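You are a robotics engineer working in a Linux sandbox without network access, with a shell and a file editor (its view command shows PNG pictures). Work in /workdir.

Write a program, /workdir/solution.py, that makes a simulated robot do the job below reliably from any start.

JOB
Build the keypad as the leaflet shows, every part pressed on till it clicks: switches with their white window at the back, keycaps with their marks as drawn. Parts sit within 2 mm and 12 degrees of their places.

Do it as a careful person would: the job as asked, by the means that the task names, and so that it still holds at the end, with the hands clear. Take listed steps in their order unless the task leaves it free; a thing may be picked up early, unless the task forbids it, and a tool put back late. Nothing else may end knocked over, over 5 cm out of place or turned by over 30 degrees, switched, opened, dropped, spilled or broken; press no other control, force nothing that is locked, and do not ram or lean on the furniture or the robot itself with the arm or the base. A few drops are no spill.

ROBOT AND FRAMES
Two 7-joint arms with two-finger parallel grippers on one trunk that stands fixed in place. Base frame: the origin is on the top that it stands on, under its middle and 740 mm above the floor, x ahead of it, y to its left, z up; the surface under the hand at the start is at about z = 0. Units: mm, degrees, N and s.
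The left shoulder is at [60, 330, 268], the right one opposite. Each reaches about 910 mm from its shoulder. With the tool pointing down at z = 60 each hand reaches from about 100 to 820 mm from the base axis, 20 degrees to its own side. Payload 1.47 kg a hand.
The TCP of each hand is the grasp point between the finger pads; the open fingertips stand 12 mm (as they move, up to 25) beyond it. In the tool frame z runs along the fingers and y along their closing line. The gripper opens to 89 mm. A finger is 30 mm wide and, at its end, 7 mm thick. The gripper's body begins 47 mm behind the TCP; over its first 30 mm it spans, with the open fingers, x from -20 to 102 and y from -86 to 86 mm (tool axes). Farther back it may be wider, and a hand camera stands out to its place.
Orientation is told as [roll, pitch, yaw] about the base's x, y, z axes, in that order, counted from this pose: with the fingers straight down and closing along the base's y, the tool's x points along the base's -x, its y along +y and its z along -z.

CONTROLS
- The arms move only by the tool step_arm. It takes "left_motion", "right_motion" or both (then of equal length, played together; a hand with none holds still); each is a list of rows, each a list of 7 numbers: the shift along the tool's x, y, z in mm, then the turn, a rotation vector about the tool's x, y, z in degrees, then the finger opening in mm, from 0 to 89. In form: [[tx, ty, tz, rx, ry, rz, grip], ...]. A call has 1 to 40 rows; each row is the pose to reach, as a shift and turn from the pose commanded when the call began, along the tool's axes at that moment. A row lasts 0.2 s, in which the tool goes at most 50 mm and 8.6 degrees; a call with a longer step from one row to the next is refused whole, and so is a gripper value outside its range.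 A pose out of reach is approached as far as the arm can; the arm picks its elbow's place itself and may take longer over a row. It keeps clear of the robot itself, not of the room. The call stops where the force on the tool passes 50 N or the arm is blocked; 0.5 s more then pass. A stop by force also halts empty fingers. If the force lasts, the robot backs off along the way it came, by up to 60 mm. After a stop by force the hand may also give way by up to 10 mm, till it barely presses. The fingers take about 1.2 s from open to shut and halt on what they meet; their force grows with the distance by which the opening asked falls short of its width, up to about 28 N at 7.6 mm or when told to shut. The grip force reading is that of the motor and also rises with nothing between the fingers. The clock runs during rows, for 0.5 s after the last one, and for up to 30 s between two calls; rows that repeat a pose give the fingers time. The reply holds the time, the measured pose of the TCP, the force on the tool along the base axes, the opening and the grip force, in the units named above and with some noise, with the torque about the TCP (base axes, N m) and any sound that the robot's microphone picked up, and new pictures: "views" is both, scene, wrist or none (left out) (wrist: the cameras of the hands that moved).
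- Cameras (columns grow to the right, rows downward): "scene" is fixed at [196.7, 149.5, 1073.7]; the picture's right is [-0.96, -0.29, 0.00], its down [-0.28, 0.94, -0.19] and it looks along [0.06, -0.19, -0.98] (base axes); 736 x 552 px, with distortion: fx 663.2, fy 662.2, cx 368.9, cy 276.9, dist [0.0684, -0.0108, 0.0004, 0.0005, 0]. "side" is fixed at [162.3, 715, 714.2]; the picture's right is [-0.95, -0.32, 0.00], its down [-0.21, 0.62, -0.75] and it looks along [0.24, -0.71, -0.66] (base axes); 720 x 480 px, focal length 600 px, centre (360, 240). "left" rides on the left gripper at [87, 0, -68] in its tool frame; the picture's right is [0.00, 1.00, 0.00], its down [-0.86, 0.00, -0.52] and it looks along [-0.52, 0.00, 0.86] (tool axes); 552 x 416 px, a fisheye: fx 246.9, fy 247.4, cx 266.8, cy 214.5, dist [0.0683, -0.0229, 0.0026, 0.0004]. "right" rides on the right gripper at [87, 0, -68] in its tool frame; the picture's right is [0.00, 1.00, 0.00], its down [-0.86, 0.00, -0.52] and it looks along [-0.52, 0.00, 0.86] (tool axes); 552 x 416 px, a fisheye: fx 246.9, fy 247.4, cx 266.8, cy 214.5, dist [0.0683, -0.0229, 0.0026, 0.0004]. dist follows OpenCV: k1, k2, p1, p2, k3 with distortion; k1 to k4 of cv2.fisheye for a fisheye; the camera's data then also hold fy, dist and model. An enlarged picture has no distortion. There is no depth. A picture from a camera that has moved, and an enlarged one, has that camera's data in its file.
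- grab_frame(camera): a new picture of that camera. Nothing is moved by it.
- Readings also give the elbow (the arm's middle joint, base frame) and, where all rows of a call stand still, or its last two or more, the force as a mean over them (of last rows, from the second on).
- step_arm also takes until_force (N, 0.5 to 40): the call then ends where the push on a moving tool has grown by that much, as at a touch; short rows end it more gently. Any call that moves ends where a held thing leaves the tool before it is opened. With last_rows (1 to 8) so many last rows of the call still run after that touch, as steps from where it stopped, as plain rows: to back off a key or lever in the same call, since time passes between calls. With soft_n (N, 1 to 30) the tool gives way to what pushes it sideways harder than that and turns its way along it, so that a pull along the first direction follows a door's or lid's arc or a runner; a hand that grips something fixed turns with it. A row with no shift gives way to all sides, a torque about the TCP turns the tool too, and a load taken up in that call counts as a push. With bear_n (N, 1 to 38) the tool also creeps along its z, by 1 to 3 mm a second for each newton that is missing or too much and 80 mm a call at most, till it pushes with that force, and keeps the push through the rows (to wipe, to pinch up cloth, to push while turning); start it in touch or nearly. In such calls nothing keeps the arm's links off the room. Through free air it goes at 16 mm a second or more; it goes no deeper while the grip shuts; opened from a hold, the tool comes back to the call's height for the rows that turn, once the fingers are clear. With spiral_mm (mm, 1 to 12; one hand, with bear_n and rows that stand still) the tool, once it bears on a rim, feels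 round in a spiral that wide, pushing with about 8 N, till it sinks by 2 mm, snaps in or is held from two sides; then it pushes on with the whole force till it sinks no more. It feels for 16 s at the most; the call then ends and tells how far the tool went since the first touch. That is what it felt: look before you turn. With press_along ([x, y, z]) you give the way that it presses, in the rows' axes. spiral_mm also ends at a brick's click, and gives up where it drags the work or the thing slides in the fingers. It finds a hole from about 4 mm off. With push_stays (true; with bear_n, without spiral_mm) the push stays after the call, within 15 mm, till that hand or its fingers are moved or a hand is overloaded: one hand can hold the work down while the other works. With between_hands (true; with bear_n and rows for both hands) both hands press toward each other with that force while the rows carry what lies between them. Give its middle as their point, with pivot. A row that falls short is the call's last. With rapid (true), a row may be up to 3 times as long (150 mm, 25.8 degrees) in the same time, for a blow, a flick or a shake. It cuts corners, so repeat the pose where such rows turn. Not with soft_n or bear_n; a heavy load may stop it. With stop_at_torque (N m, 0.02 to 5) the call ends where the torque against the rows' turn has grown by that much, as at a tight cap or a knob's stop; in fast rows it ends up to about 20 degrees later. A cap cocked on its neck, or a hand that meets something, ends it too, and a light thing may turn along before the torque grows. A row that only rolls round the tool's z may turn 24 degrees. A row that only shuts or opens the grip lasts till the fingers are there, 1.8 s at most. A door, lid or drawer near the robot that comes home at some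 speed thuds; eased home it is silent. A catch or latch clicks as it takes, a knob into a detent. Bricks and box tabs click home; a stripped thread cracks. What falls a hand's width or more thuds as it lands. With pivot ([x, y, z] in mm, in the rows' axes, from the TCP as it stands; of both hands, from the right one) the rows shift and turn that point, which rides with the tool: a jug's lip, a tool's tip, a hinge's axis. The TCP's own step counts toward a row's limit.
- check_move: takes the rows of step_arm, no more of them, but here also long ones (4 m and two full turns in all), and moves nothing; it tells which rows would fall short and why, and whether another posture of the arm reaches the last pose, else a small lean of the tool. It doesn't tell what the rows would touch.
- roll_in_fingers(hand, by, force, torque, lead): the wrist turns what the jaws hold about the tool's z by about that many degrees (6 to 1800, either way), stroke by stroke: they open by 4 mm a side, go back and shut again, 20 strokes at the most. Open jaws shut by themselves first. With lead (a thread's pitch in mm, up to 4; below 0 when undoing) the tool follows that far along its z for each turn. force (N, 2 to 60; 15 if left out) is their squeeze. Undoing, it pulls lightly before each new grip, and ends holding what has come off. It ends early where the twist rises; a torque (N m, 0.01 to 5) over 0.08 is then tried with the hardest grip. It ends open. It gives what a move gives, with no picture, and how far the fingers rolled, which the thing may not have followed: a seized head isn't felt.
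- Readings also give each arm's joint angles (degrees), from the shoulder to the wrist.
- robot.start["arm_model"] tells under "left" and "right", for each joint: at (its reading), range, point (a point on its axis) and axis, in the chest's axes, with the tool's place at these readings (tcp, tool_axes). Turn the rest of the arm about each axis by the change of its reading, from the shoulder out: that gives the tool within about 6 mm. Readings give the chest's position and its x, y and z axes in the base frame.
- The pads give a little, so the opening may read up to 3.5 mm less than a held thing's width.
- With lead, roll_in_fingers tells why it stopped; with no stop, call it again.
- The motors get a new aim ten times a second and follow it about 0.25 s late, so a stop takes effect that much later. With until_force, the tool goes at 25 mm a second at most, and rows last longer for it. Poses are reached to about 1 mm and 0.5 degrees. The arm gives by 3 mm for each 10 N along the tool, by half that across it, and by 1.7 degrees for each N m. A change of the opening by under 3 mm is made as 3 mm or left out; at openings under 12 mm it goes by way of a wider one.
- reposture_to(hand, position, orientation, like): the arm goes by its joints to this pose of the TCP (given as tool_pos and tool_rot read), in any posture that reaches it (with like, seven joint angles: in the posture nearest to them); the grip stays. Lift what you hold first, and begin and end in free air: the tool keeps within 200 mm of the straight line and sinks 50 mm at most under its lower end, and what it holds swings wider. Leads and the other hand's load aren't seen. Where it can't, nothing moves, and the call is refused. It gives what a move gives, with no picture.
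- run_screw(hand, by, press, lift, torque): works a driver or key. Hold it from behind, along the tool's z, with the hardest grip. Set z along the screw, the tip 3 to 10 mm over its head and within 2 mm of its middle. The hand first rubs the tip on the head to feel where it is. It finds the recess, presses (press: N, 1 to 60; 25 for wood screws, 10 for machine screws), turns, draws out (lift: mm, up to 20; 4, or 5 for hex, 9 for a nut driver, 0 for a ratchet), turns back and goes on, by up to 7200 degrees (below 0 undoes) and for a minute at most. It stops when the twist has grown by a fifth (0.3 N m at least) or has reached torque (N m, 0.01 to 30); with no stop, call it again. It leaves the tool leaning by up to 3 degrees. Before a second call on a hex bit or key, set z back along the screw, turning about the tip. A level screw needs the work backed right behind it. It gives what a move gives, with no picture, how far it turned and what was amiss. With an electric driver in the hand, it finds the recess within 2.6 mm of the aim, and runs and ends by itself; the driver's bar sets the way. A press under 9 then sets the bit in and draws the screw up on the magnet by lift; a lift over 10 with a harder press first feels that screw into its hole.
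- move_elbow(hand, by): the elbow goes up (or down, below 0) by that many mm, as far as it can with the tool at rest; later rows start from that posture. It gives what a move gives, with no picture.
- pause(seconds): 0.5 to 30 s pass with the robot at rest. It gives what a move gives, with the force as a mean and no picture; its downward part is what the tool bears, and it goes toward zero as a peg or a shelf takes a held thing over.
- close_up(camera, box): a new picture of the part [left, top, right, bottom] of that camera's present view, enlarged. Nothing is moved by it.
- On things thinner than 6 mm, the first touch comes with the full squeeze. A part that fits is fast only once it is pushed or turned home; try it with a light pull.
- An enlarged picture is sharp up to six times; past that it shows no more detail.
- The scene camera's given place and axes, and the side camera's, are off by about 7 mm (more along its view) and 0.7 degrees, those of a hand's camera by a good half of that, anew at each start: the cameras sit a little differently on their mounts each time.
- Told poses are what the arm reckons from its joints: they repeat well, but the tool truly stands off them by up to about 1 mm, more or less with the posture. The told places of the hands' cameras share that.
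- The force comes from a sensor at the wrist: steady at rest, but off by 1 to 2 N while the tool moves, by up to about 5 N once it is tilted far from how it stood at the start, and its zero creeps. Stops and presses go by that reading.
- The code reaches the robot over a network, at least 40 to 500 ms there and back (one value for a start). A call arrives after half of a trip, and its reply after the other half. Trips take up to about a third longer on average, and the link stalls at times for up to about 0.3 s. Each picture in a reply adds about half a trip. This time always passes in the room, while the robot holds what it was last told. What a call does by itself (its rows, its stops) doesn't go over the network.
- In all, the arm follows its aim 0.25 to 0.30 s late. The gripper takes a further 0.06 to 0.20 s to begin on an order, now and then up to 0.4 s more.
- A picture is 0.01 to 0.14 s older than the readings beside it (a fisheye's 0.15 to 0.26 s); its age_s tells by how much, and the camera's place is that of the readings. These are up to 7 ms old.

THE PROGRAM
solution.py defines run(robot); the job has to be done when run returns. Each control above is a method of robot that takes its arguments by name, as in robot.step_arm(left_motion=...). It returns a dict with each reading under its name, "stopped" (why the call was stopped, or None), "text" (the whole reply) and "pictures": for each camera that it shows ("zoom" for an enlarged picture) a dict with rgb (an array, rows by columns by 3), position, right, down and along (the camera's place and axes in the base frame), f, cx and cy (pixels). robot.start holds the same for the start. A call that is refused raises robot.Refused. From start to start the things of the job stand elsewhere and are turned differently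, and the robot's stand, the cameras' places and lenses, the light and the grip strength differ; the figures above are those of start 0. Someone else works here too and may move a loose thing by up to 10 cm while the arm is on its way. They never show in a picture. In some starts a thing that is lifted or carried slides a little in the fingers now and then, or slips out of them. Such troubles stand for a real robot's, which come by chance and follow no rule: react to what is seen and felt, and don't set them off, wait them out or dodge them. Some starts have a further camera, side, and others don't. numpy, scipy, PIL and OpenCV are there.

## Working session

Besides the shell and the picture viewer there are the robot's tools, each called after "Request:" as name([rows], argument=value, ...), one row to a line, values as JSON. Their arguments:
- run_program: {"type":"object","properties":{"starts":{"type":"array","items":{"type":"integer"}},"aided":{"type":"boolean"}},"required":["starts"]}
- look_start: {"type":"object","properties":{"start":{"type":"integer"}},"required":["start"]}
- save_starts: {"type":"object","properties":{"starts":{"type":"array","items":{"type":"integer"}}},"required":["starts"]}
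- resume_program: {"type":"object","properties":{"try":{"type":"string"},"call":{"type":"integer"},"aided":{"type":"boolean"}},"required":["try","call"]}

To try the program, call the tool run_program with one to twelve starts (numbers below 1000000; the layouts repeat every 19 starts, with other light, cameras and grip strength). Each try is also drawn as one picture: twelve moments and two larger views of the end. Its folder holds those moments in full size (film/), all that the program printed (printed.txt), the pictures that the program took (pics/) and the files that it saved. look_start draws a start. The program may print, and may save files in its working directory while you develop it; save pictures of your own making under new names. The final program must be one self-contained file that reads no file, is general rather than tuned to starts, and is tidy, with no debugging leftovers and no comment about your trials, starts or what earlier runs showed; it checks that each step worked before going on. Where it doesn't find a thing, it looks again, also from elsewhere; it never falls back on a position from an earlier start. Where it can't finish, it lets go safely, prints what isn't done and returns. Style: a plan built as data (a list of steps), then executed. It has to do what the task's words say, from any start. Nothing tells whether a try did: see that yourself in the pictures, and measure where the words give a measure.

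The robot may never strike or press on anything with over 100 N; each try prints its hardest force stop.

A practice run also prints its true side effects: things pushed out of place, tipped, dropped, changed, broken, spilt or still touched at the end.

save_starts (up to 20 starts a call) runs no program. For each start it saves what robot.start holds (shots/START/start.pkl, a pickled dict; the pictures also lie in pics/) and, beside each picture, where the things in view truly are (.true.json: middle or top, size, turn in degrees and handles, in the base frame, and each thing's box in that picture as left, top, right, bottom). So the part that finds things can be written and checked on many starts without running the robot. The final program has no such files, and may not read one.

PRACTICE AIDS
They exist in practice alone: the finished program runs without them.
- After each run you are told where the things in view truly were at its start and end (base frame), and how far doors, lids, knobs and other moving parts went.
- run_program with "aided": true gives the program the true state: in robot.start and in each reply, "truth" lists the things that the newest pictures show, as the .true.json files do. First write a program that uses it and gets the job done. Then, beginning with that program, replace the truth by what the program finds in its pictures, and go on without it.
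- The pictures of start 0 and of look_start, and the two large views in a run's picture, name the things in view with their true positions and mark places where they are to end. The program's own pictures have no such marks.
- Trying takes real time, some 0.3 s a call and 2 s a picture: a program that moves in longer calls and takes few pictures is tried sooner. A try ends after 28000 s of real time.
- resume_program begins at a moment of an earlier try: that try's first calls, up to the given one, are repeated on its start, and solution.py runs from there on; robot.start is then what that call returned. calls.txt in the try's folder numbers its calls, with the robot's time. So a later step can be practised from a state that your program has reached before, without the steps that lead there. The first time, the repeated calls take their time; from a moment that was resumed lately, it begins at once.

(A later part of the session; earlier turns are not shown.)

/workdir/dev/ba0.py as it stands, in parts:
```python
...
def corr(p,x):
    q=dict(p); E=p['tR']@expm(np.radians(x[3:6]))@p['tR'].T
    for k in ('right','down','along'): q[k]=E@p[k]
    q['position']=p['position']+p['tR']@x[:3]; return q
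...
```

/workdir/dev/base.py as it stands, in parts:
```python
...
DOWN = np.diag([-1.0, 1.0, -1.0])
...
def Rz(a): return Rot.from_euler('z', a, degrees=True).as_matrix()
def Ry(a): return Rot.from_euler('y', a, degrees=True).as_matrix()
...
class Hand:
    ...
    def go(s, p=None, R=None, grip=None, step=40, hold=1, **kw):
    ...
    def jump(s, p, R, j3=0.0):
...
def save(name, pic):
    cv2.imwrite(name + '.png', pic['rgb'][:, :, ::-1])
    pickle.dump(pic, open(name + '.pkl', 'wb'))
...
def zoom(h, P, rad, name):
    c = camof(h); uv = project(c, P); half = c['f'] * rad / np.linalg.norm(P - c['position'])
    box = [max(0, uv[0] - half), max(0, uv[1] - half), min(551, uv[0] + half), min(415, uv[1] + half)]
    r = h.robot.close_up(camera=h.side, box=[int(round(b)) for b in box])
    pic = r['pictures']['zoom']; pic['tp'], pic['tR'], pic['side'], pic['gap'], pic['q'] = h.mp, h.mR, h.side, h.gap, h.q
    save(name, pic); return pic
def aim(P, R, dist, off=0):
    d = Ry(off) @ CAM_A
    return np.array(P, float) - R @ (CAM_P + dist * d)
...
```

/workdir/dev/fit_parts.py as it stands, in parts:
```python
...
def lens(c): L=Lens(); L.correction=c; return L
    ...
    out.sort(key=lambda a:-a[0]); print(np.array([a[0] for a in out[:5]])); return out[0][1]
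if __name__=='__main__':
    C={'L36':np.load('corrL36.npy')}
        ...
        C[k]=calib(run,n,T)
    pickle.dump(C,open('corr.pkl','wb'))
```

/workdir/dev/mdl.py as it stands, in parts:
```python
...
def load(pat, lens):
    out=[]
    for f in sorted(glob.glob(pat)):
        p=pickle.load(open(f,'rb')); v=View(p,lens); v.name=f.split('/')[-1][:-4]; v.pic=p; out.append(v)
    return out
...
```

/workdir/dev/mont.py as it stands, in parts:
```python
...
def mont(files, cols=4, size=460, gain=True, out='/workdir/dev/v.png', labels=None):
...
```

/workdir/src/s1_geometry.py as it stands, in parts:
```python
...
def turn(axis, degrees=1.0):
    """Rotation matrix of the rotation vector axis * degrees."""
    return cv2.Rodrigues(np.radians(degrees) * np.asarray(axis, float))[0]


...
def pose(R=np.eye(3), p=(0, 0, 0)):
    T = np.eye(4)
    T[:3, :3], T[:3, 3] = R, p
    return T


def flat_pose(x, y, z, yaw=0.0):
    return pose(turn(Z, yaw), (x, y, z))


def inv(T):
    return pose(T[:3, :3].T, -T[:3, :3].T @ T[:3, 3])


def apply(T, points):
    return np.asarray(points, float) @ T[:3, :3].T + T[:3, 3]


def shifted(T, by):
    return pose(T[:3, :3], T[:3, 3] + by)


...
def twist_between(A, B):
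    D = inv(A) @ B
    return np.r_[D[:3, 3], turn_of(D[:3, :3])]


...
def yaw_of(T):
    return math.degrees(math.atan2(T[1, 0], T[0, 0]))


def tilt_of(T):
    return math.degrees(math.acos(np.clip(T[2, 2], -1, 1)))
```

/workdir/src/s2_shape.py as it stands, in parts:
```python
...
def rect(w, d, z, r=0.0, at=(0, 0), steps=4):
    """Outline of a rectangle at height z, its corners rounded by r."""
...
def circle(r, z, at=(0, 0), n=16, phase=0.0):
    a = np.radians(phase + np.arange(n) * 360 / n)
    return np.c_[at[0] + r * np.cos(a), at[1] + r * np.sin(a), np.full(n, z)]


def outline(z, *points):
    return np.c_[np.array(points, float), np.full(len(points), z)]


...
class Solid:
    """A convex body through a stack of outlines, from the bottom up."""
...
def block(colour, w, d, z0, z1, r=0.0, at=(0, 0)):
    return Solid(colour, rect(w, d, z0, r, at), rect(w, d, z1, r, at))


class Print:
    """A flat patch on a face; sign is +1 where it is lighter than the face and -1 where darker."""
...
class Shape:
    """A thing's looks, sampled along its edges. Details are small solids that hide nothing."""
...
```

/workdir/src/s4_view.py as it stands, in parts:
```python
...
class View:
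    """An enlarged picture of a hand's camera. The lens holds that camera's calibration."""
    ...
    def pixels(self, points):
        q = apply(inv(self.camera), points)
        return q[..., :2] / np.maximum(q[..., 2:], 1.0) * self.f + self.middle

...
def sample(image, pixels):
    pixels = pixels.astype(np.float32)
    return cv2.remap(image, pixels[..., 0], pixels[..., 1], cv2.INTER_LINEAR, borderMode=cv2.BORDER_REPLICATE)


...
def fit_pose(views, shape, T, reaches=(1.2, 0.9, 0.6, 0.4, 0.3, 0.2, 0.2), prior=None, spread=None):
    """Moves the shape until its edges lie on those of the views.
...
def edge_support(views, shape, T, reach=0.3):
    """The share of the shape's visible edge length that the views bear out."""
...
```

View /workdir/dev/v.png

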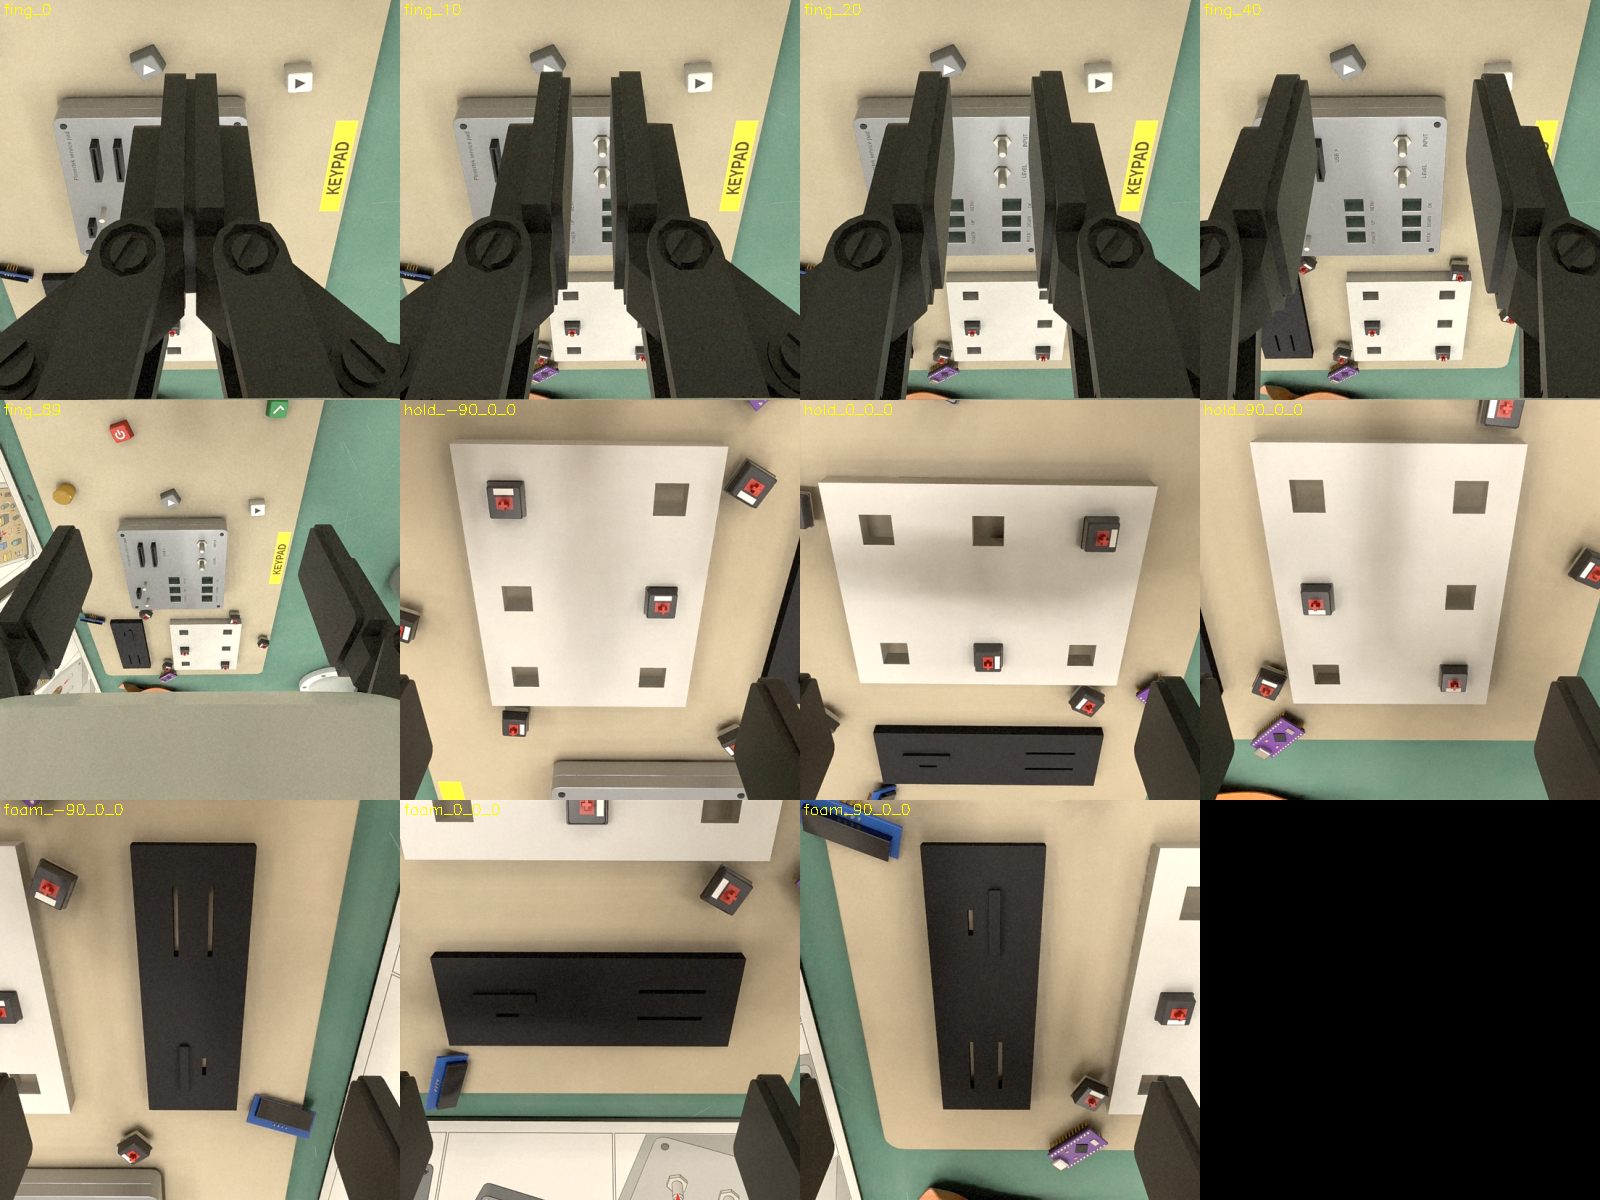

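```bash
cd /workdir; cp dev/base.py solution.py; cat >> solution.py <<'E'
def run(robot):
    L, Rr = Hand(robot, 'left'), Hand(robot, 'right')
    L.jump([400, 250, 420], Rz(-90) @ DOWN)
    z = np.array([0, 1., 0]); P = np.array([380, 0, 170.])
    def frame(x, z=z): x = np.array(x, float); return np.c_[x, np.cross(z, x), z]
    def shots(name):
        for k, (c, rad) in enumerate(((P + [0, -10, 0], 60), (P + [0, -110, 0], 150))):
            zoom(L, c, rad, f'{name}_{k}')
            pickle.dump((Rr.mp, Rr.mR, Rr.gap), open(f'{name}_{k}.tool', 'wb'))
    Rr.jump(P, frame([0, 0, -1]))
    R = Rz(-90) @ DOWN @ Ry(31)
    L.jump(aim(P + [0, -10, 0], R, 330), R)
    for g in (0, 16, 40, 89):
        Rr.go(grip=g, hold=8); shots(f'yz{g}')
    Rr.go(grip=16, hold=8)
    for n, x in (('xz', [1, 0, 0]), ('xzb', [-1, 0, 0])):
        Rr.jump(P, frame(x)); shots(n)
    Rr.jump(P, frame([0, 0, 1]))
    L.go(grip=16, hold=8)
    L.jump(P + [0, 120, 0], frame([0, 0, 1], -z))
    for d in (80, 65, 58, 54, 52):
        r = L.go(P + [0, d, 0], hold=3, step=10); print(d, L.mp, L.force, r['stopped'])
    print(r['text'])
    r = robot.grab_frame(camera='left'); save('meet', r['pictures']['left'])
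    L.go(P + [0, 150, 0])
E
```

```text
(no output)
```

Request:
run_program(starts=[36], aided=true)

```text
start 36: the program ran to its end; ended at 63 s after 32 calls; force stops 0; side effects: none; picture: runs/009_start36/film.png
truly, at the start (base frame, mm): keypad case middle [358.0, -40.0, 26.0], turned -90.0 degrees; key switch middle [282.0, 214.0, 19.0], turned 0.0 degrees; key switch middle [221.0, 148.0, 17.0], turned -112.0 degrees; key switch middle [273.0, 78.0, 17.0], turned -95.0 degrees; key switch middle [385.0, 222.0, 17.0], turned 152.0 degrees; key switch middle [352.0, 165.0, 19.0], turned 0.0 degrees; key switch middle [407.0, 64.0, 17.0], turned 128.0 degrees; red keycap middle [343.0, -215.0, 13.0], turned -165.0 degrees; white keycap middle [260.0, -134.0, 13.0], turned 95.0 degrees; blue keycap middle [425.0, -276.0, 13.0], turned -47.0 degrees; yellow keycap middle [292.0, -326.0, 13.0], turned 143.0 degrees; grey keycap middle [359.0, -146.0, 13.0], turned 26.0 degrees; green keycap middle [253.0, -252.0, 13.0], turned -1.0 degrees; knurled knob middle [474.0, -157.0, 16.0], turned -9.0 degrees; knurled knob middle [430.0, -357.0, 16.0], turned 19.0 degrees; controller module middle [387.0, 268.0, 14.0], turned 46.0 degrees
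truly, at the end (base frame, mm): keypad case middle [358.0, -40.0, 26.0], turned -90.0 degrees; key switch middle [282.0, 214.0, 19.0], turned 0.0 degrees; key switch middle [221.0, 148.0, 17.0], turned -112.0 degrees; key switch middle [273.0, 78.0, 17.0], turned -95.0 degrees; key switch middle [385.0, 222.0, 17.0], turned 152.0 degrees; key switch middle [352.0, 165.0, 19.0], turned 0.0 degrees; key switch middle [407.0, 64.0, 17.0], turned 128.0 degrees; red keycap middle [343.0, -215.0, 13.0], turned -165.0 degrees; white keycap middle [260.0, -134.0, 13.0], turned 95.0 degrees; blue keycap middle [425.0, -276.0, 13.0], turned -47.0 degrees; yellow keycap middle [292.0, -326.0, 13.0], turned 143.0 degrees; grey keycap middle [359.0, -146.0, 13.0], turned 26.0 degrees; green keycap middle [253.0, -252.0, 13.0], turned -1.0 degrees; knurled knob middle [474.0, -157.0, 16.0], turned -9.0 degrees; knurled knob middle [430.0, -357.0, 16.0], turned 19.0 degrees; controller module middle [387.0, 268.0, 14.0], turned 46.0 degrees
solution.py:109: UserWarning: Gimbal lock detected. Setting third angle to zero since it is not possible to uniquely determine all angles.
  Rr.jump(P, frame([0, 0, -1]))
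solution.py:117: UserWarning: Gimbal lock detected. Setting third angle to zero since it is not possible to uniquely determine all angles.
  Rr.jump(P, frame([0, 0, 1]))
solution.py:119: UserWarning: Gimbal lock detected. Setting third angle to zero since it is not possible to uniquely determine all angles.
  L.jump(P + [0, 120, 0], frame([0, 0, 1], -z))
80 [379.3  80.4 169.9] [-2.2 -1.3 -0.7] None
65 [379.5  65.5 169.7] [-2.3 -1.8 -0.9] None
58 [379.5  57.9 169.7] [-2.2 -1.4 -1. ] None
54 [380.   54.1 169.6] [-2.6 -1.4 -1. ] None
52 [379.4  52.1 169.7] [-2.3 -1.3 -1. ] None
time_s: 61.2
left_tool_pos: [379.4, 52.1, 169.7]
left_tool_rot: [-15.7, 90.0, 74.5]
left_force: [-2.3, -1.3, -1.0]
left_mean force: [-2.33, -1.36, -0.98]
left_wrist_torque: [-0.1, 0.0, 0.4]
left_finger_gap: 15.6
left_gripper_force: 0.0
left_joint angles: [-0.2, 12.7, 6.3, 149.0, 95.4, 86.8, -161.9]
left_elbow: [174.9, 324.8, 542.2]
right_tool_pos: [380.1, 0.5, 169.6]
right_tool_rot: [11.8, 89.8, -78.1]
right_force: [-1.8, 0.3, -0.5]
right_mean force: [-1.73, 0.27, -0.52]
right_wrist_torque: [0.07, 0.0, -0.27]
right_finger_gap: 15.6
right_gripper_force: 0.1
right_joint angles: [14.5, 13.8, 1.3, 146.8, 104.7, 84.3, -161.4]
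right_elbow: [176.8, -298.9, 539.8]
left joints allow a turn about the tool's z of: [10.0, -330.0]
chest position: [-0.1, 0.0, 268.0]
chest axes: [[1.0, 0.0, 0.0], [0.0, 1.0, 0.0], [0.0, 0.0, 1.0]]
```

```bash
cd /workdir/dev; cat > grip.py <<'E'
from fit_parts import *
C=pickle.load(open('corr.pkl','rb')); D='../runs/009_start36/'; ims=[]
for n,k in (('yz0',0),('yz16',0),('yz40',0),('xz',0),('yz16',1),('yz89',1),('xz',1),('xzb',1)):
    v=load(D+f'{n}_{k}.pkl',lens(C['L36']))[0]; p,R,gap=pickle.load(open(D+f'{n}_{k}.tool','rb'))
    T=pose(R,p); yz=n.startswith('yz')
    if k==0: a=np.linspace(-50,50,500); b=np.linspace(40,-60,500); st=10; off=-15 if yz else 0
    else: a=np.linspace(-170,170,500); b=np.linspace(40,-300,500); st=20; off=0
    if k==0 and not yz: off=12*np.sign(R[2,1])
    A,B=np.meshgrid(a,b); P=np.stack([A*0+off,A,B] if yz else [A,A*0+off,B],-1)
    im=sample(v.rgb,v.pixels(apply(T,P)))[:,:,::-1]; im=(255*(im/255.)**.55).astype(np.uint8).copy()
    for s in range(-300,300,st):
        u=int(round(np.interp(s,a,np.arange(500),-9,-9))); w=int(round(np.interp(-s,-b,np.arange(500),-9,-9)))
        o=im.copy(); c=(0,0,255) if s==0 else (255,255,0)
        cv2.line(o,(u,0),(u,499),c); cv2.line(o,(0,w),(499,w),c); im=cv2.addWeighted(im,.7,o,.3,0)
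        if s%(2*st)==0: cv2.putText(im,str(s),(u-8,495),0,.35,(0,0,255)); cv2.putText(im,str(s),(0,w+4),0,.35,(0,0,255))
    ims.append(im)
mont(ims,4,500,False)
E
python grip.py
```

```text
(no output)
```

View /workdir/dev/v.png

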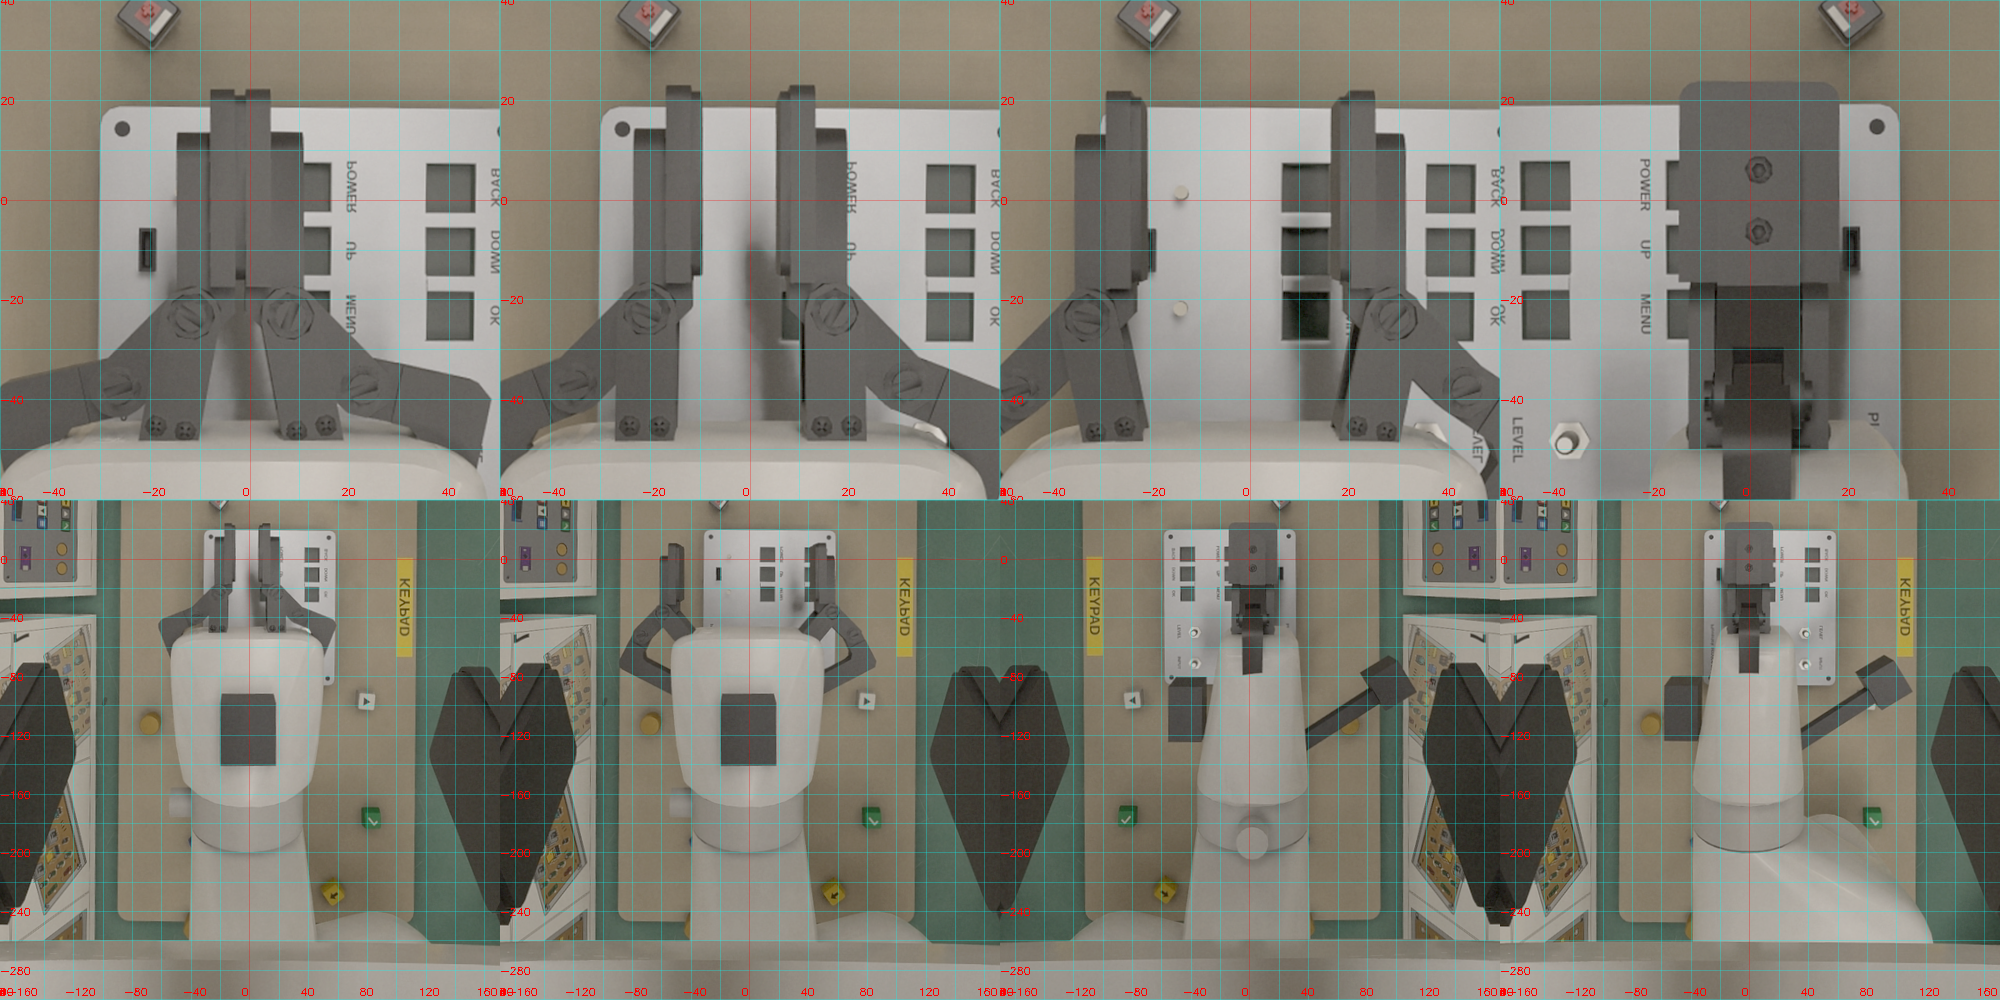

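```bash
cd /workdir
cat > src/s3_models.py <<'E'
from s2_shape import *

# ----------------------------------------------------------------------------------------------
# The kit. Each part's frame is level with the case's once it is fitted: x right, y back, z up.
# ----------------------------------------------------------------------------------------------

MAT_TOP = 8.0
PLATE_TOP = MAT_TOP + 22.0
KEY_PLACES = [(-32 + 19.05 * column, y) for y in (2.0, -40.9) for column in (-1, 0, 1)]
SHAFT_PLACES = [(24.0, -34.0), (54.0, -34.0)]


def case_shape():
    solids = [block("steel", 149.3, 127.2, -20.1, 0, 5.9)]
    prints = [Print("black", rect(14.5, 14.5, 0, at=at), -1) for at in KEY_PLACES]
    prints += [Print("black", circle(2.4, 0.35, (68 * a, 57 * b), 12), -1) for a in (-1, 1) for b in (-1, 1)]
    for length, at in (33.0, (40, 22.38)), (33.0, (40, 37.62)), (12.7, (-32, 49)):
        solids.append(block("black", length, 4.75, 0, 8.65, at=at))
    for at in (-49, 39), (-15, 39):
        solids.append(Solid("white", circle(2, 0, at, 10), circle(2, 11.2, at, 10)))
    for at in SHAFT_PLACES:
        solids.append(Solid("steel", circle(3.03, 0, at), circle(3.03, 12.1, at), circle(2.17, 13.1, at)))
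        solids.append(Solid("steel", circle(6, 0, at, 6, 30), circle(6, 2.3, at, 6, 30)))
    return Shape(solids, prints, spacing=1.5)


def switch_shape():
    solids = [Solid("pale", rect(11.6, 11.6, -5, 0.85), rect(13.6, 13.6, -3.5, 0.85), rect(13.6, 13.6, 0, 0.85)),
              block("black", 15.6, 15.6, 0, 1, 0.9),
              Solid("black", rect(14.64, 14.64, 1, 0.95), rect(13.8, 13.8, 6, 0.95), rect(12.8, 12.8, 6.6, 0.65)),
              Solid("pale", circle(1.22, -8, n=12), circle(1.94, -7, n=12), circle(1.94, -5, n=12)),
              block("red", 4.05, 1.28, 6.6, 10.3), block("red", 1.28, 4.05, 6.6, 10.3)]
    prints = [Print("red", rect(6.9, 5.1, 6.8)), Print("white", rect(8.1, 2.5, 6.7, at=(0, 4.8)), 1)]
    pins = [block("gold", 1.27, 0.48, -8, -5, at=at) for at in ((3.8, -2.5), (-2.5, -5))]
    return Shape(solids, prints, pins)


def controller_shape():
    chip = circle(5, 1.6, (-3, 0), 4)
    solids = [block("purple", 32.8, 17.8, 0, 1.6), block("steel", 6.8, 8.6, 1.6, 4.5, 1, (14, 0)),
              Solid("black", chip, chip + Z), block("steel", 3.1, 5, 1.6, 2.55, at=(-12, 0))]
    solids += [block("black", 30.4, 2.52, -2.3, 0, at=(0, y)) for y in (-7.62, 7.62)]
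    pins = [block("gold", 0.7, 0.7, -8, -2.3, at=((k - 5.5) * 2.54, y)) for y in (-7.62, 7.62) for k in range(12)]
    return Shape(solids, details=pins)


def display_shape():
    solids = [block("blue", 39.9, 15.9, 0, 1.6), block("black", 33.85, 10.8, 1.6, 5, at=(0, -2.5)),
              block("black", 10.1, 2.5, -2.35, 0, at=(0, 5.05))]
    pins = [block("gold", 0.72, 0.72, -8, -2.35, at=((k - 1.5) * 2.54, 5.05)) for k in range(4)]
    return Shape(solids, details=pins)


def knob_shape():
    return Shape([Solid("gold", *[circle(r, z, n=24) for r, z in ((10, 0), (10, 14.9), (9, 16))])])


def cap_shape(colour, ink, marks):
    body = Solid(colour, rect(18.1, 18.1, 0, 0.9), rect(15.9, 15.9, 9.6, 1.8), rect(14.8, 14.8, 10, 2))
    return Shape([body], [Print(ink, mark, 1 if ink == "white" else -1) for mark in marks])


def power_mark():
    arc = np.radians(np.linspace(127, 413, 15))
    ring = [(r * math.cos(a), r * math.sin(a) - 0.3) for r, way in ((4.55, arc), (3.2, arc[::-1])) for a in way]
    return [outline(10, *ring), rect(1.4, 5.1, 10, at=(0, 2.45))]


CASE = case_shape()
SHAPES = {
    "switch": switch_shape(),
    "controller": controller_shape(),
    "display": display_shape(),
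    "knob": knob_shape(),
    "red cap": cap_shape("red", "white", power_mark()),
    "white cap": cap_shape("white", "black", [outline(10, (0, 3.65), (-4.3, -3.4), (4.3, -3.4))]),
    "blue cap": cap_shape("blue", "white", [rect(7.8, 1.7, 10, at=(0, y)) for y in (-2.83, 0, 2.83)]),
    "yellow cap": cap_shape("yellow", "black", [outline(
        10, (-4.85, 0), (-0.25, -4.1), (-0.25, -1.5), (4.55, -1.5), (4.55, 1.5), (-0.25, 1.5), (-0.25, 4.1))]),
    "grey cap": cap_shape("grey", "white", [outline(10, (0, -3.65), (4.3, 3.4), (-4.3, 3.4))]),
    "green cap": cap_shape("green", "white", [outline(
        10, (-4.7, -0.8), (-1.5, -4), (-0.5, -4), (5, 2.9), (3.75, 3.9), (-1, -2.1), (-3.6, 0.35))]),
}


def fingertip(opening):
    """How far the fingertips stand beyond the TCP."""
    return float(np.interp(opening, [0, 12, 20, 30, 40, 60, 89], [24.5, 25.3, 25.4, 25.2, 24.2, 21.4, 12.4]))


def finger_solids(opening):
    """The fingers and the gripper's front, in the tool frame."""
    tip, solids = fingertip(opening), [block("white", 50, 108, -100, -46)]
    for side in -1, 1:
        for width, thick, z0, z1 in (32, 7, tip - 42, tip), (25, 13.5, tip - 42, tip - 8), (34, 45, -50, tip - 40):
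            solids.append(block("black", width, thick, z0, z1, at=(0, side * (opening + thick) / 2)))
    return solids
E
cat > dev/build.py <<'E'
import re, sys, glob
def build(extra=None, upto='s9', out='/workdir/solution.py'):
    parts=[]
    for f in sorted(glob.glob('/workdir/src/s*.py')):
        if f.split('/')[-1][:2] > upto: continue
        t=re.sub(r'^from s\d\w* import \*\n+', '', open(f).read(), flags=re.M); parts.append(t.rstrip('\n')+'\n')
    for e in extra or []: parts.append(re.sub(r'^from s\d\w* import \*\n+', '', open(e).read(), flags=re.M))
    open(out,'w').write('\n\n'.join(parts))
if __name__=='__main__': build(sys.argv[2:], sys.argv[1])
E
cat > dev/x1.py <<'E'
import pickle
np.set_printoptions(suppress=True, linewidth=200, precision=2)
class Lens: correction=np.eye(4)
def rot_of(rpy): return Rotation.from_euler('xyz', rpy, degrees=True).as_matrix() @ DOWN
def rpy_of(R): return [float(a) for a in Rotation.from_matrix(R @ DOWN).as_euler('xyz', degrees=True)]
class H:
    def __init__(s, robot, side, corr):
        s.robot, s.side, s.lens = robot, side, Lens(); s.lens.correction = corr; s.read(robot.start); s.grip = 89
        s.mount = pose(np.array([[0, -.855, -.518], [1, 0, 0], [0, -.518, .855]]), (87, 0, -68)); s.n = 0
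    def read(s, r):
        s.r = r; s.T = pose(rot_of(r[s.side + '_tool_rot']), r[s.side + '_tool_pos']); s.gap = r[s.side + '_finger_gap']; s.F = np.array(r[s.side + '_force']); s.q = np.array(r[s.side + '_joint angles'])
        extra = [l for l in r.get('text', '').split('\n') if l and not l.startswith(('left', 'right', 'chest', 'time_s'))]
        if extra and 'stopped' in r: print('   >>', extra)
    def go(s, T=None, grip=None, step=40, hold=1, **kw):
        T = s.T if T is None else T; s.grip = s.grip if grip is None else grip
        d = twist_between(s.T, T); n = max(1, math.ceil(max(np.linalg.norm(d[:3]) / step, np.linalg.norm(d[3:]) / 8)))
        rows = [[*map(float, d * k / n), float(s.grip)] for k in range(1, n + 1)]
        s.read(s.robot.step_arm(**{s.side + '_motion': rows + [rows[-1]] * hold}, **kw)); return s.r
    def fine(s, T, tol=.2):
        for k in range(4):
            s.go(T); e = twist_between(s.T, T)
            print('   fine', e)
            if np.abs(e[:3]).max() < tol: break
    def jump(s, T):
        b = (60, 330 if s.side == 'left' else -330); a = -math.degrees(math.atan2(T[1, 3] - b[1], T[0, 3] - b[0]))
        j7 = (-a - yaw_of(T) + 180) % 360 - 180
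        s.read(s.robot.reposture_to(hand=s.side, position=T[:3, 3].tolist(), orientation=rpy_of(T[:3, :3]), like=[a, 10, 0, 135, 0, 50, -j7 * 1.0]))
    def zoom(s, P, rad):
        q = apply(inv(s.T @ s.mount), P); r = np.hypot(*q[:2]); t = math.atan2(r, q[2]); uv = q[:2] / r * t * (1 + .068 * t * t) * 247 + (267, 214); h = 247 * rad / np.linalg.norm(q)
        pic = s.robot.close_up(camera=s.side, box=[int(max(0, uv[0] - h)), int(max(0, uv[1] - h)), int(min(551, uv[0] + h)), int(min(415, uv[1] + h))])['pictures']['zoom']
        pic['tool'], pic['gap'] = s.T, s.gap; pickle.dump(pic, open(f'{s.side}{s.n:03d}.pkl', 'wb')); s.n += 1
        return View(pic, s.lens, [(Shape(finger_solids(s.gap), spacing=50), s.T)])
def run(robot):
    C = pickle.load(open('/workdir/dev/corr.pkl', 'rb')); h = H(robot, 'left', C['L36']); Rr = H(robot, 'right', np.eye(4))
    Rr.jump(pose(turn(Z, -90) @ DOWN, (330, -400, 250)))
    def look(P, R, rad, d=130, shifts=((0, 0), (0, 50), (0, -50))):
        V = []
        for k, (a, b) in enumerate(shifts):
            T = pose(R, np.array(P) - R @ (np.array([87, 0, -68]) + d * np.array([-.518, 0, .855]) + [a, b, 0]))
            if k == 0: h.go(shifted(h.T, Z * max(0, 110 - h.T[2, 3]))); h.jump(shifted(T, Z * 30))
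            h.go(T, hold=2); V.append(h.zoom(P, rad))
        return V
    case = flat_pose(358, -40, 30, -90)
    V = look(case[:3, 3], turn(Z, 90) @ DOWN, 90, 180); case = fit_pose(V, CASE, case, (3, 2, 1.5, 1, .7, .5, .3, .3)); print('case', case[:3, 3], yaw_of(case), tilt_of(case), edge_support(V, CASE, case))
    def do(kind, T, seat, grasp, width, hover):
        nonlocal case
        sh = SHAPES[kind]; print('=====', kind)
        h.go(grip=width + 12); V = look(T[:3, 3], (T @ grasp)[:3, :3] if tilt_of(T) < 10 else turn(Z, 90) @ DOWN, 28, 150)
        T = fit_pose(V, sh, T, (3, 2.5, 2, 1.5, 1.2, .9, .6, .4, .3, .2, .2)); print('part', T[:3, 3], yaw_of(T), tilt_of(T), edge_support(V, sh, T))
        if edge_support(V, sh, T) < .6: return
        G = T @ grasp; h.go(shifted(h.T, Z * 40)); h.jump(shifted(G, Z * 70)); h.fine(shifted(G, Z * 20)); h.go(G, step=5, until_force=6); h.fine(G)
        h.go(grip=0, hold=0); print('gap', h.gap, h.r['left_gripper_force'], h.F); held = inv(h.T) @ T
        h.go(shifted(h.T, Z * 70), step=15); v = h.zoom((h.T @ held)[:3, 3], 24)
        T2 = fit_pose([v], sh, h.T @ held, prior=h.T @ held, spread=(.5, .5, .5, 3, 3, 3)); print('in hand', twist_between(h.T @ held, T2), edge_support([v], sh, T2), h.gap); held = inv(h.T) @ T2
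        G = case @ seat @ inv(held); h.jump(shifted(G, Z * 60)); h.go(shifted(G, Z * (hover + 6)), hold=2)
        v = h.zoom((case @ seat)[:3, 3], 60); c2 = fit_pose([v], CASE, case, prior=case, spread=(2, 2, .1, .05, .05, 2)); print('case moved', twist_between(case, c2), edge_support([v], CASE, c2)); case = c2
        G = case @ seat @ inv(held); h.fine(shifted(G, Z * (hover + 1))); F0 = h.F; h.zoom((case @ seat)[:3, 3], 24)
        for k in range(int(hover + 12)):
            r = h.robot.step_arm(left_motion=[[*map(float, h.T[:3, :3].T @ -Z), 0, 0, 0, 0]] * 2); h.read(r)
            print('  at', apply(inv(case @ seat), (h.T @ held)[:3, 3]), 'F', h.F - F0, h.gap)
            if h.F[2] - F0[2] > 32 or r['stopped']: break
        h.go(shifted(h.T, Z * .25 * (h.F[2] - F0[2]))); print('eased', h.F - F0, apply(inv(case @ seat), (h.T @ held)[:3, 3])); h.go(grip=width + 6, hold=0); h.go(shifted(h.T, Z * 30), step=10)
        h.go(grip=50); V = look((case @ seat)[:3, 3], G[:3, :3] if tilt_of(T) < 10 else turn(Z, 90) @ DOWN, 28, 120); T = fit_pose(V, sh, case @ seat, (3, 2.5, 2, 1.5, 1.2, .9, .6, .4, .3, .2, .2)); print('seated', twist_between(case @ seat, T), edge_support(V, sh, T))
    down = lambda x, z, w, yaw=0: pose(turn(Z, yaw) @ DOWN, (x, 0, z + fingertip(w)))
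    do('switch', flat_pose(273, 78, 16, -95), flat_pose(*KEY_PLACES[0], 0), down(5, 1.6, 14.6, 180), 15, 8)
    do('switch', flat_pose(352, 165, 18, 0), flat_pose(*KEY_PLACES[1], 0), down(5, 1.6, 14.6, 180), 15, 8)
    do('controller', flat_pose(387.5, 267.5, 16, 46), flat_pose(40, 30, 11), down(0, -1.5, 18, 180), 18, 6)
    do('white cap', flat_pose(260, -134, 8, 95), flat_pose(*KEY_PLACES[1], 6.8), down(6, 2, 18, 180), 18, 4)
    do('knob', flat_pose(474, -157, 8, -90), flat_pose(24, -34, 3), down(0, 4, 20, 180), 20, 10)
    h.go(shifted(h.T, Z * 100))
E
python dev/build.py s4 dev/x1.py
```

```text
(no output)
```

Request:
run_program(starts=[36], aided=true)

```text
start 36: the program ran to its end; ended at 315 s after 263 calls; force stops 0; side effects: pressed on wallx- with the arm or base; picture: runs/010_start36/film.png
truly, at the start (base frame, mm): keypad case middle [358.0, -40.0, 26.0], turned -90.0 degrees; key switch middle [282.0, 214.0, 19.0], turned 0.0 degrees; key switch middle [221.0, 148.0, 17.0], turned -112.0 degrees; key switch middle [273.0, 78.0, 17.0], turned -95.0 degrees; key switch middle [385.0, 222.0, 17.0], turned 152.0 degrees; key switch middle [352.0, 165.0, 19.0], turned 0.0 degrees; key switch middle [407.0, 64.0, 17.0], turned 128.0 degrees; red keycap middle [343.0, -215.0, 13.0], turned -165.0 degrees; white keycap middle [260.0, -134.0, 13.0], turned 95.0 degrees; blue keycap middle [425.0, -276.0, 13.0], turned -47.0 degrees; yellow keycap middle [292.0, -326.0, 13.0], turned 143.0 degrees; grey keycap middle [359.0, -146.0, 13.0], turned 26.0 degrees; green keycap middle [253.0, -252.0, 13.0], turned -1.0 degrees; knurled knob middle [474.0, -157.0, 16.0], turned -9.0 degrees; knurled knob middle [430.0, -357.0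, 16.0], turned 19.0 degrees; controller module middle [387.0, 268.0, 14.0], turned 46.0 degrees
truly, at the end (base frame, mm): keypad case middle [361.0, -43.0, 26.0], turned -89.0 degrees; key switch middle [283.0, 213.0, 19.0], turned 0.0 degrees; key switch middle [222.0, 147.0, 17.0], turned -112.0 degrees; key switch middle [275.0, 77.0, 17.0], turned -95.0 degrees; key switch middle [386.0, 221.0, 17.0], turned 152.0 degrees; key switch middle [362.0, -11.0, 33.0], turned -89.0 degrees; key switch middle [408.0, 63.0, 17.0], turned 128.0 degrees; red keycap middle [345.0, -216.0, 13.0], turned -165.0 degrees; white keycap middle [307.0, -40.0, 35.0], turned 91.0 degrees; blue keycap middle [426.0, -277.0, 13.0], turned -47.0 degrees; yellow keycap middle [293.0, -326.0, 13.0], turned 143.0 degrees; grey keycap middle [360.0, -147.0, 13.0], turned 26.0 degrees; green keycap middle [255.0, -253.0, 13.0], turned -1.0 degrees; knurled knob middle [328.0, -68.0, 40.0], turned -21.0 degrees; knurled knob middle [431.0, -358.0, 16.0], turned 19.0 degrees; controller module middle [392.0, -84.0, 45.0], turned -89.0 degrees
']
  at [ 0.6  -0.67  1.62] F [-2.8 -1.9  1.3] 19.6
   >> ['hardest press of base, trunk or arm so far: 907 N', 'stops so far: 2']
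  at [ 0.7  -0.58  1.12] F [-2.8 -1.8  2.5] 19.6
   >> ['hardest press of base, trunk or arm so far: 907 N', 'stops so far: 2']
  at [ 0.4  -0.27  1.02] F [-3.5 -1.   4.5] 19.6
   >> ['hardest press of base, trunk or arm so far: 907 N', 'stops so far: 2']
  at [ 0.5  -0.17  0.82] F [-3.9 -0.1  6.7] 19.6
   >> ['hardest press of base, trunk or arm so far: 907 N', 'stops so far: 2']
  at [ 0.6  -0.08  0.62] F [-4.6  0.8  8.7] 19.6
   >> ['heard: snap', 'hardest press of base, trunk or arm so far: 907 N', 'stops so far: 2']
  at [ 0.94 -0.73  0.02] F [-4.4  0.5  8.8] 19.6
   >> ['hardest press of base, trunk or arm so far: 907 N', 'stops so far: 2']
  at [ 1.04 -0.63 -0.08] F [-5.1  1.5 11.1] 19.6
   >> ['hardest press of base, trunk or arm so far: 907 N', 'stops so far: 2']
  at [ 1.09 -0.53 -0.18] F [-4.9  1.6 10.8] 19.6
   >> ['hardest press of base, trunk or arm so far: 907 N', 'stops so far: 2']
  at [ 1.09 -0.38 -0.18] F [-6.   2.8 13.3] 19.6
   >> ['hardest press of base, trunk or arm so far: 907 N', 'stops so far: 2']
  at [ 1.19 -0.38 -0.18] F [-6.8  3.7 15.7] 19.6
   >> ['hardest press of base, trunk or arm so far: 907 N', 'stops so far: 2']
  at [ 1.19 -0.38 -0.28] F [-7.2  4.7 17.6] 19.6
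   >> ['hardest press of base, trunk or arm so far: 907 N', 'stops so far: 2']
  at [ 1.29  0.01 -0.88] F [-7.3  5.4 19.1] 19.6
   >> ['hardest press of base, trunk or arm so far: 907 N', 'stops so far: 2']
  at [ 1.79 -0.25 -2.58] F [-6.9  4.5 18.2] 19.6
   >> ['hardest press of base, trunk or arm so far: 907 N', 'stops so far: 2']
eased [-3.1 -1.2  7.9] [ 1.89 -0.19 -2.58]
   >> ['hardest press of base, trunk or arm so far: 907 N', 'stops so far: 2']
   >> ['hardest press of base, trunk or arm so far: 907 N', 'stops so far: 2']
   >> ['hardest press of base, trunk or arm so far: 907 N', 'stops so far: 2']
   >> ['hardest press of base, trunk or arm so far: 907 N', 'stops so far: 2']
   >> ['hardest press of base, trunk or arm so far: 907 N', 'stops so far: 2']
   >> ['hardest press of base, trunk or arm so far: 907 N', 'stops so far: 2']
   >> ['hardest press of base, trunk or arm so far: 907 N', 'stops so far: 2']
   >> ['hardest press of base, trunk or arm so far: 907 N', 'stops so far: 2']
seated [ 1.34  1.74 -0.58  0.23  0.47  6.93] 0.6802954421811406
   >> ['hardest press of base, trunk or arm so far: 907 N', 'stops so far: 2']
```

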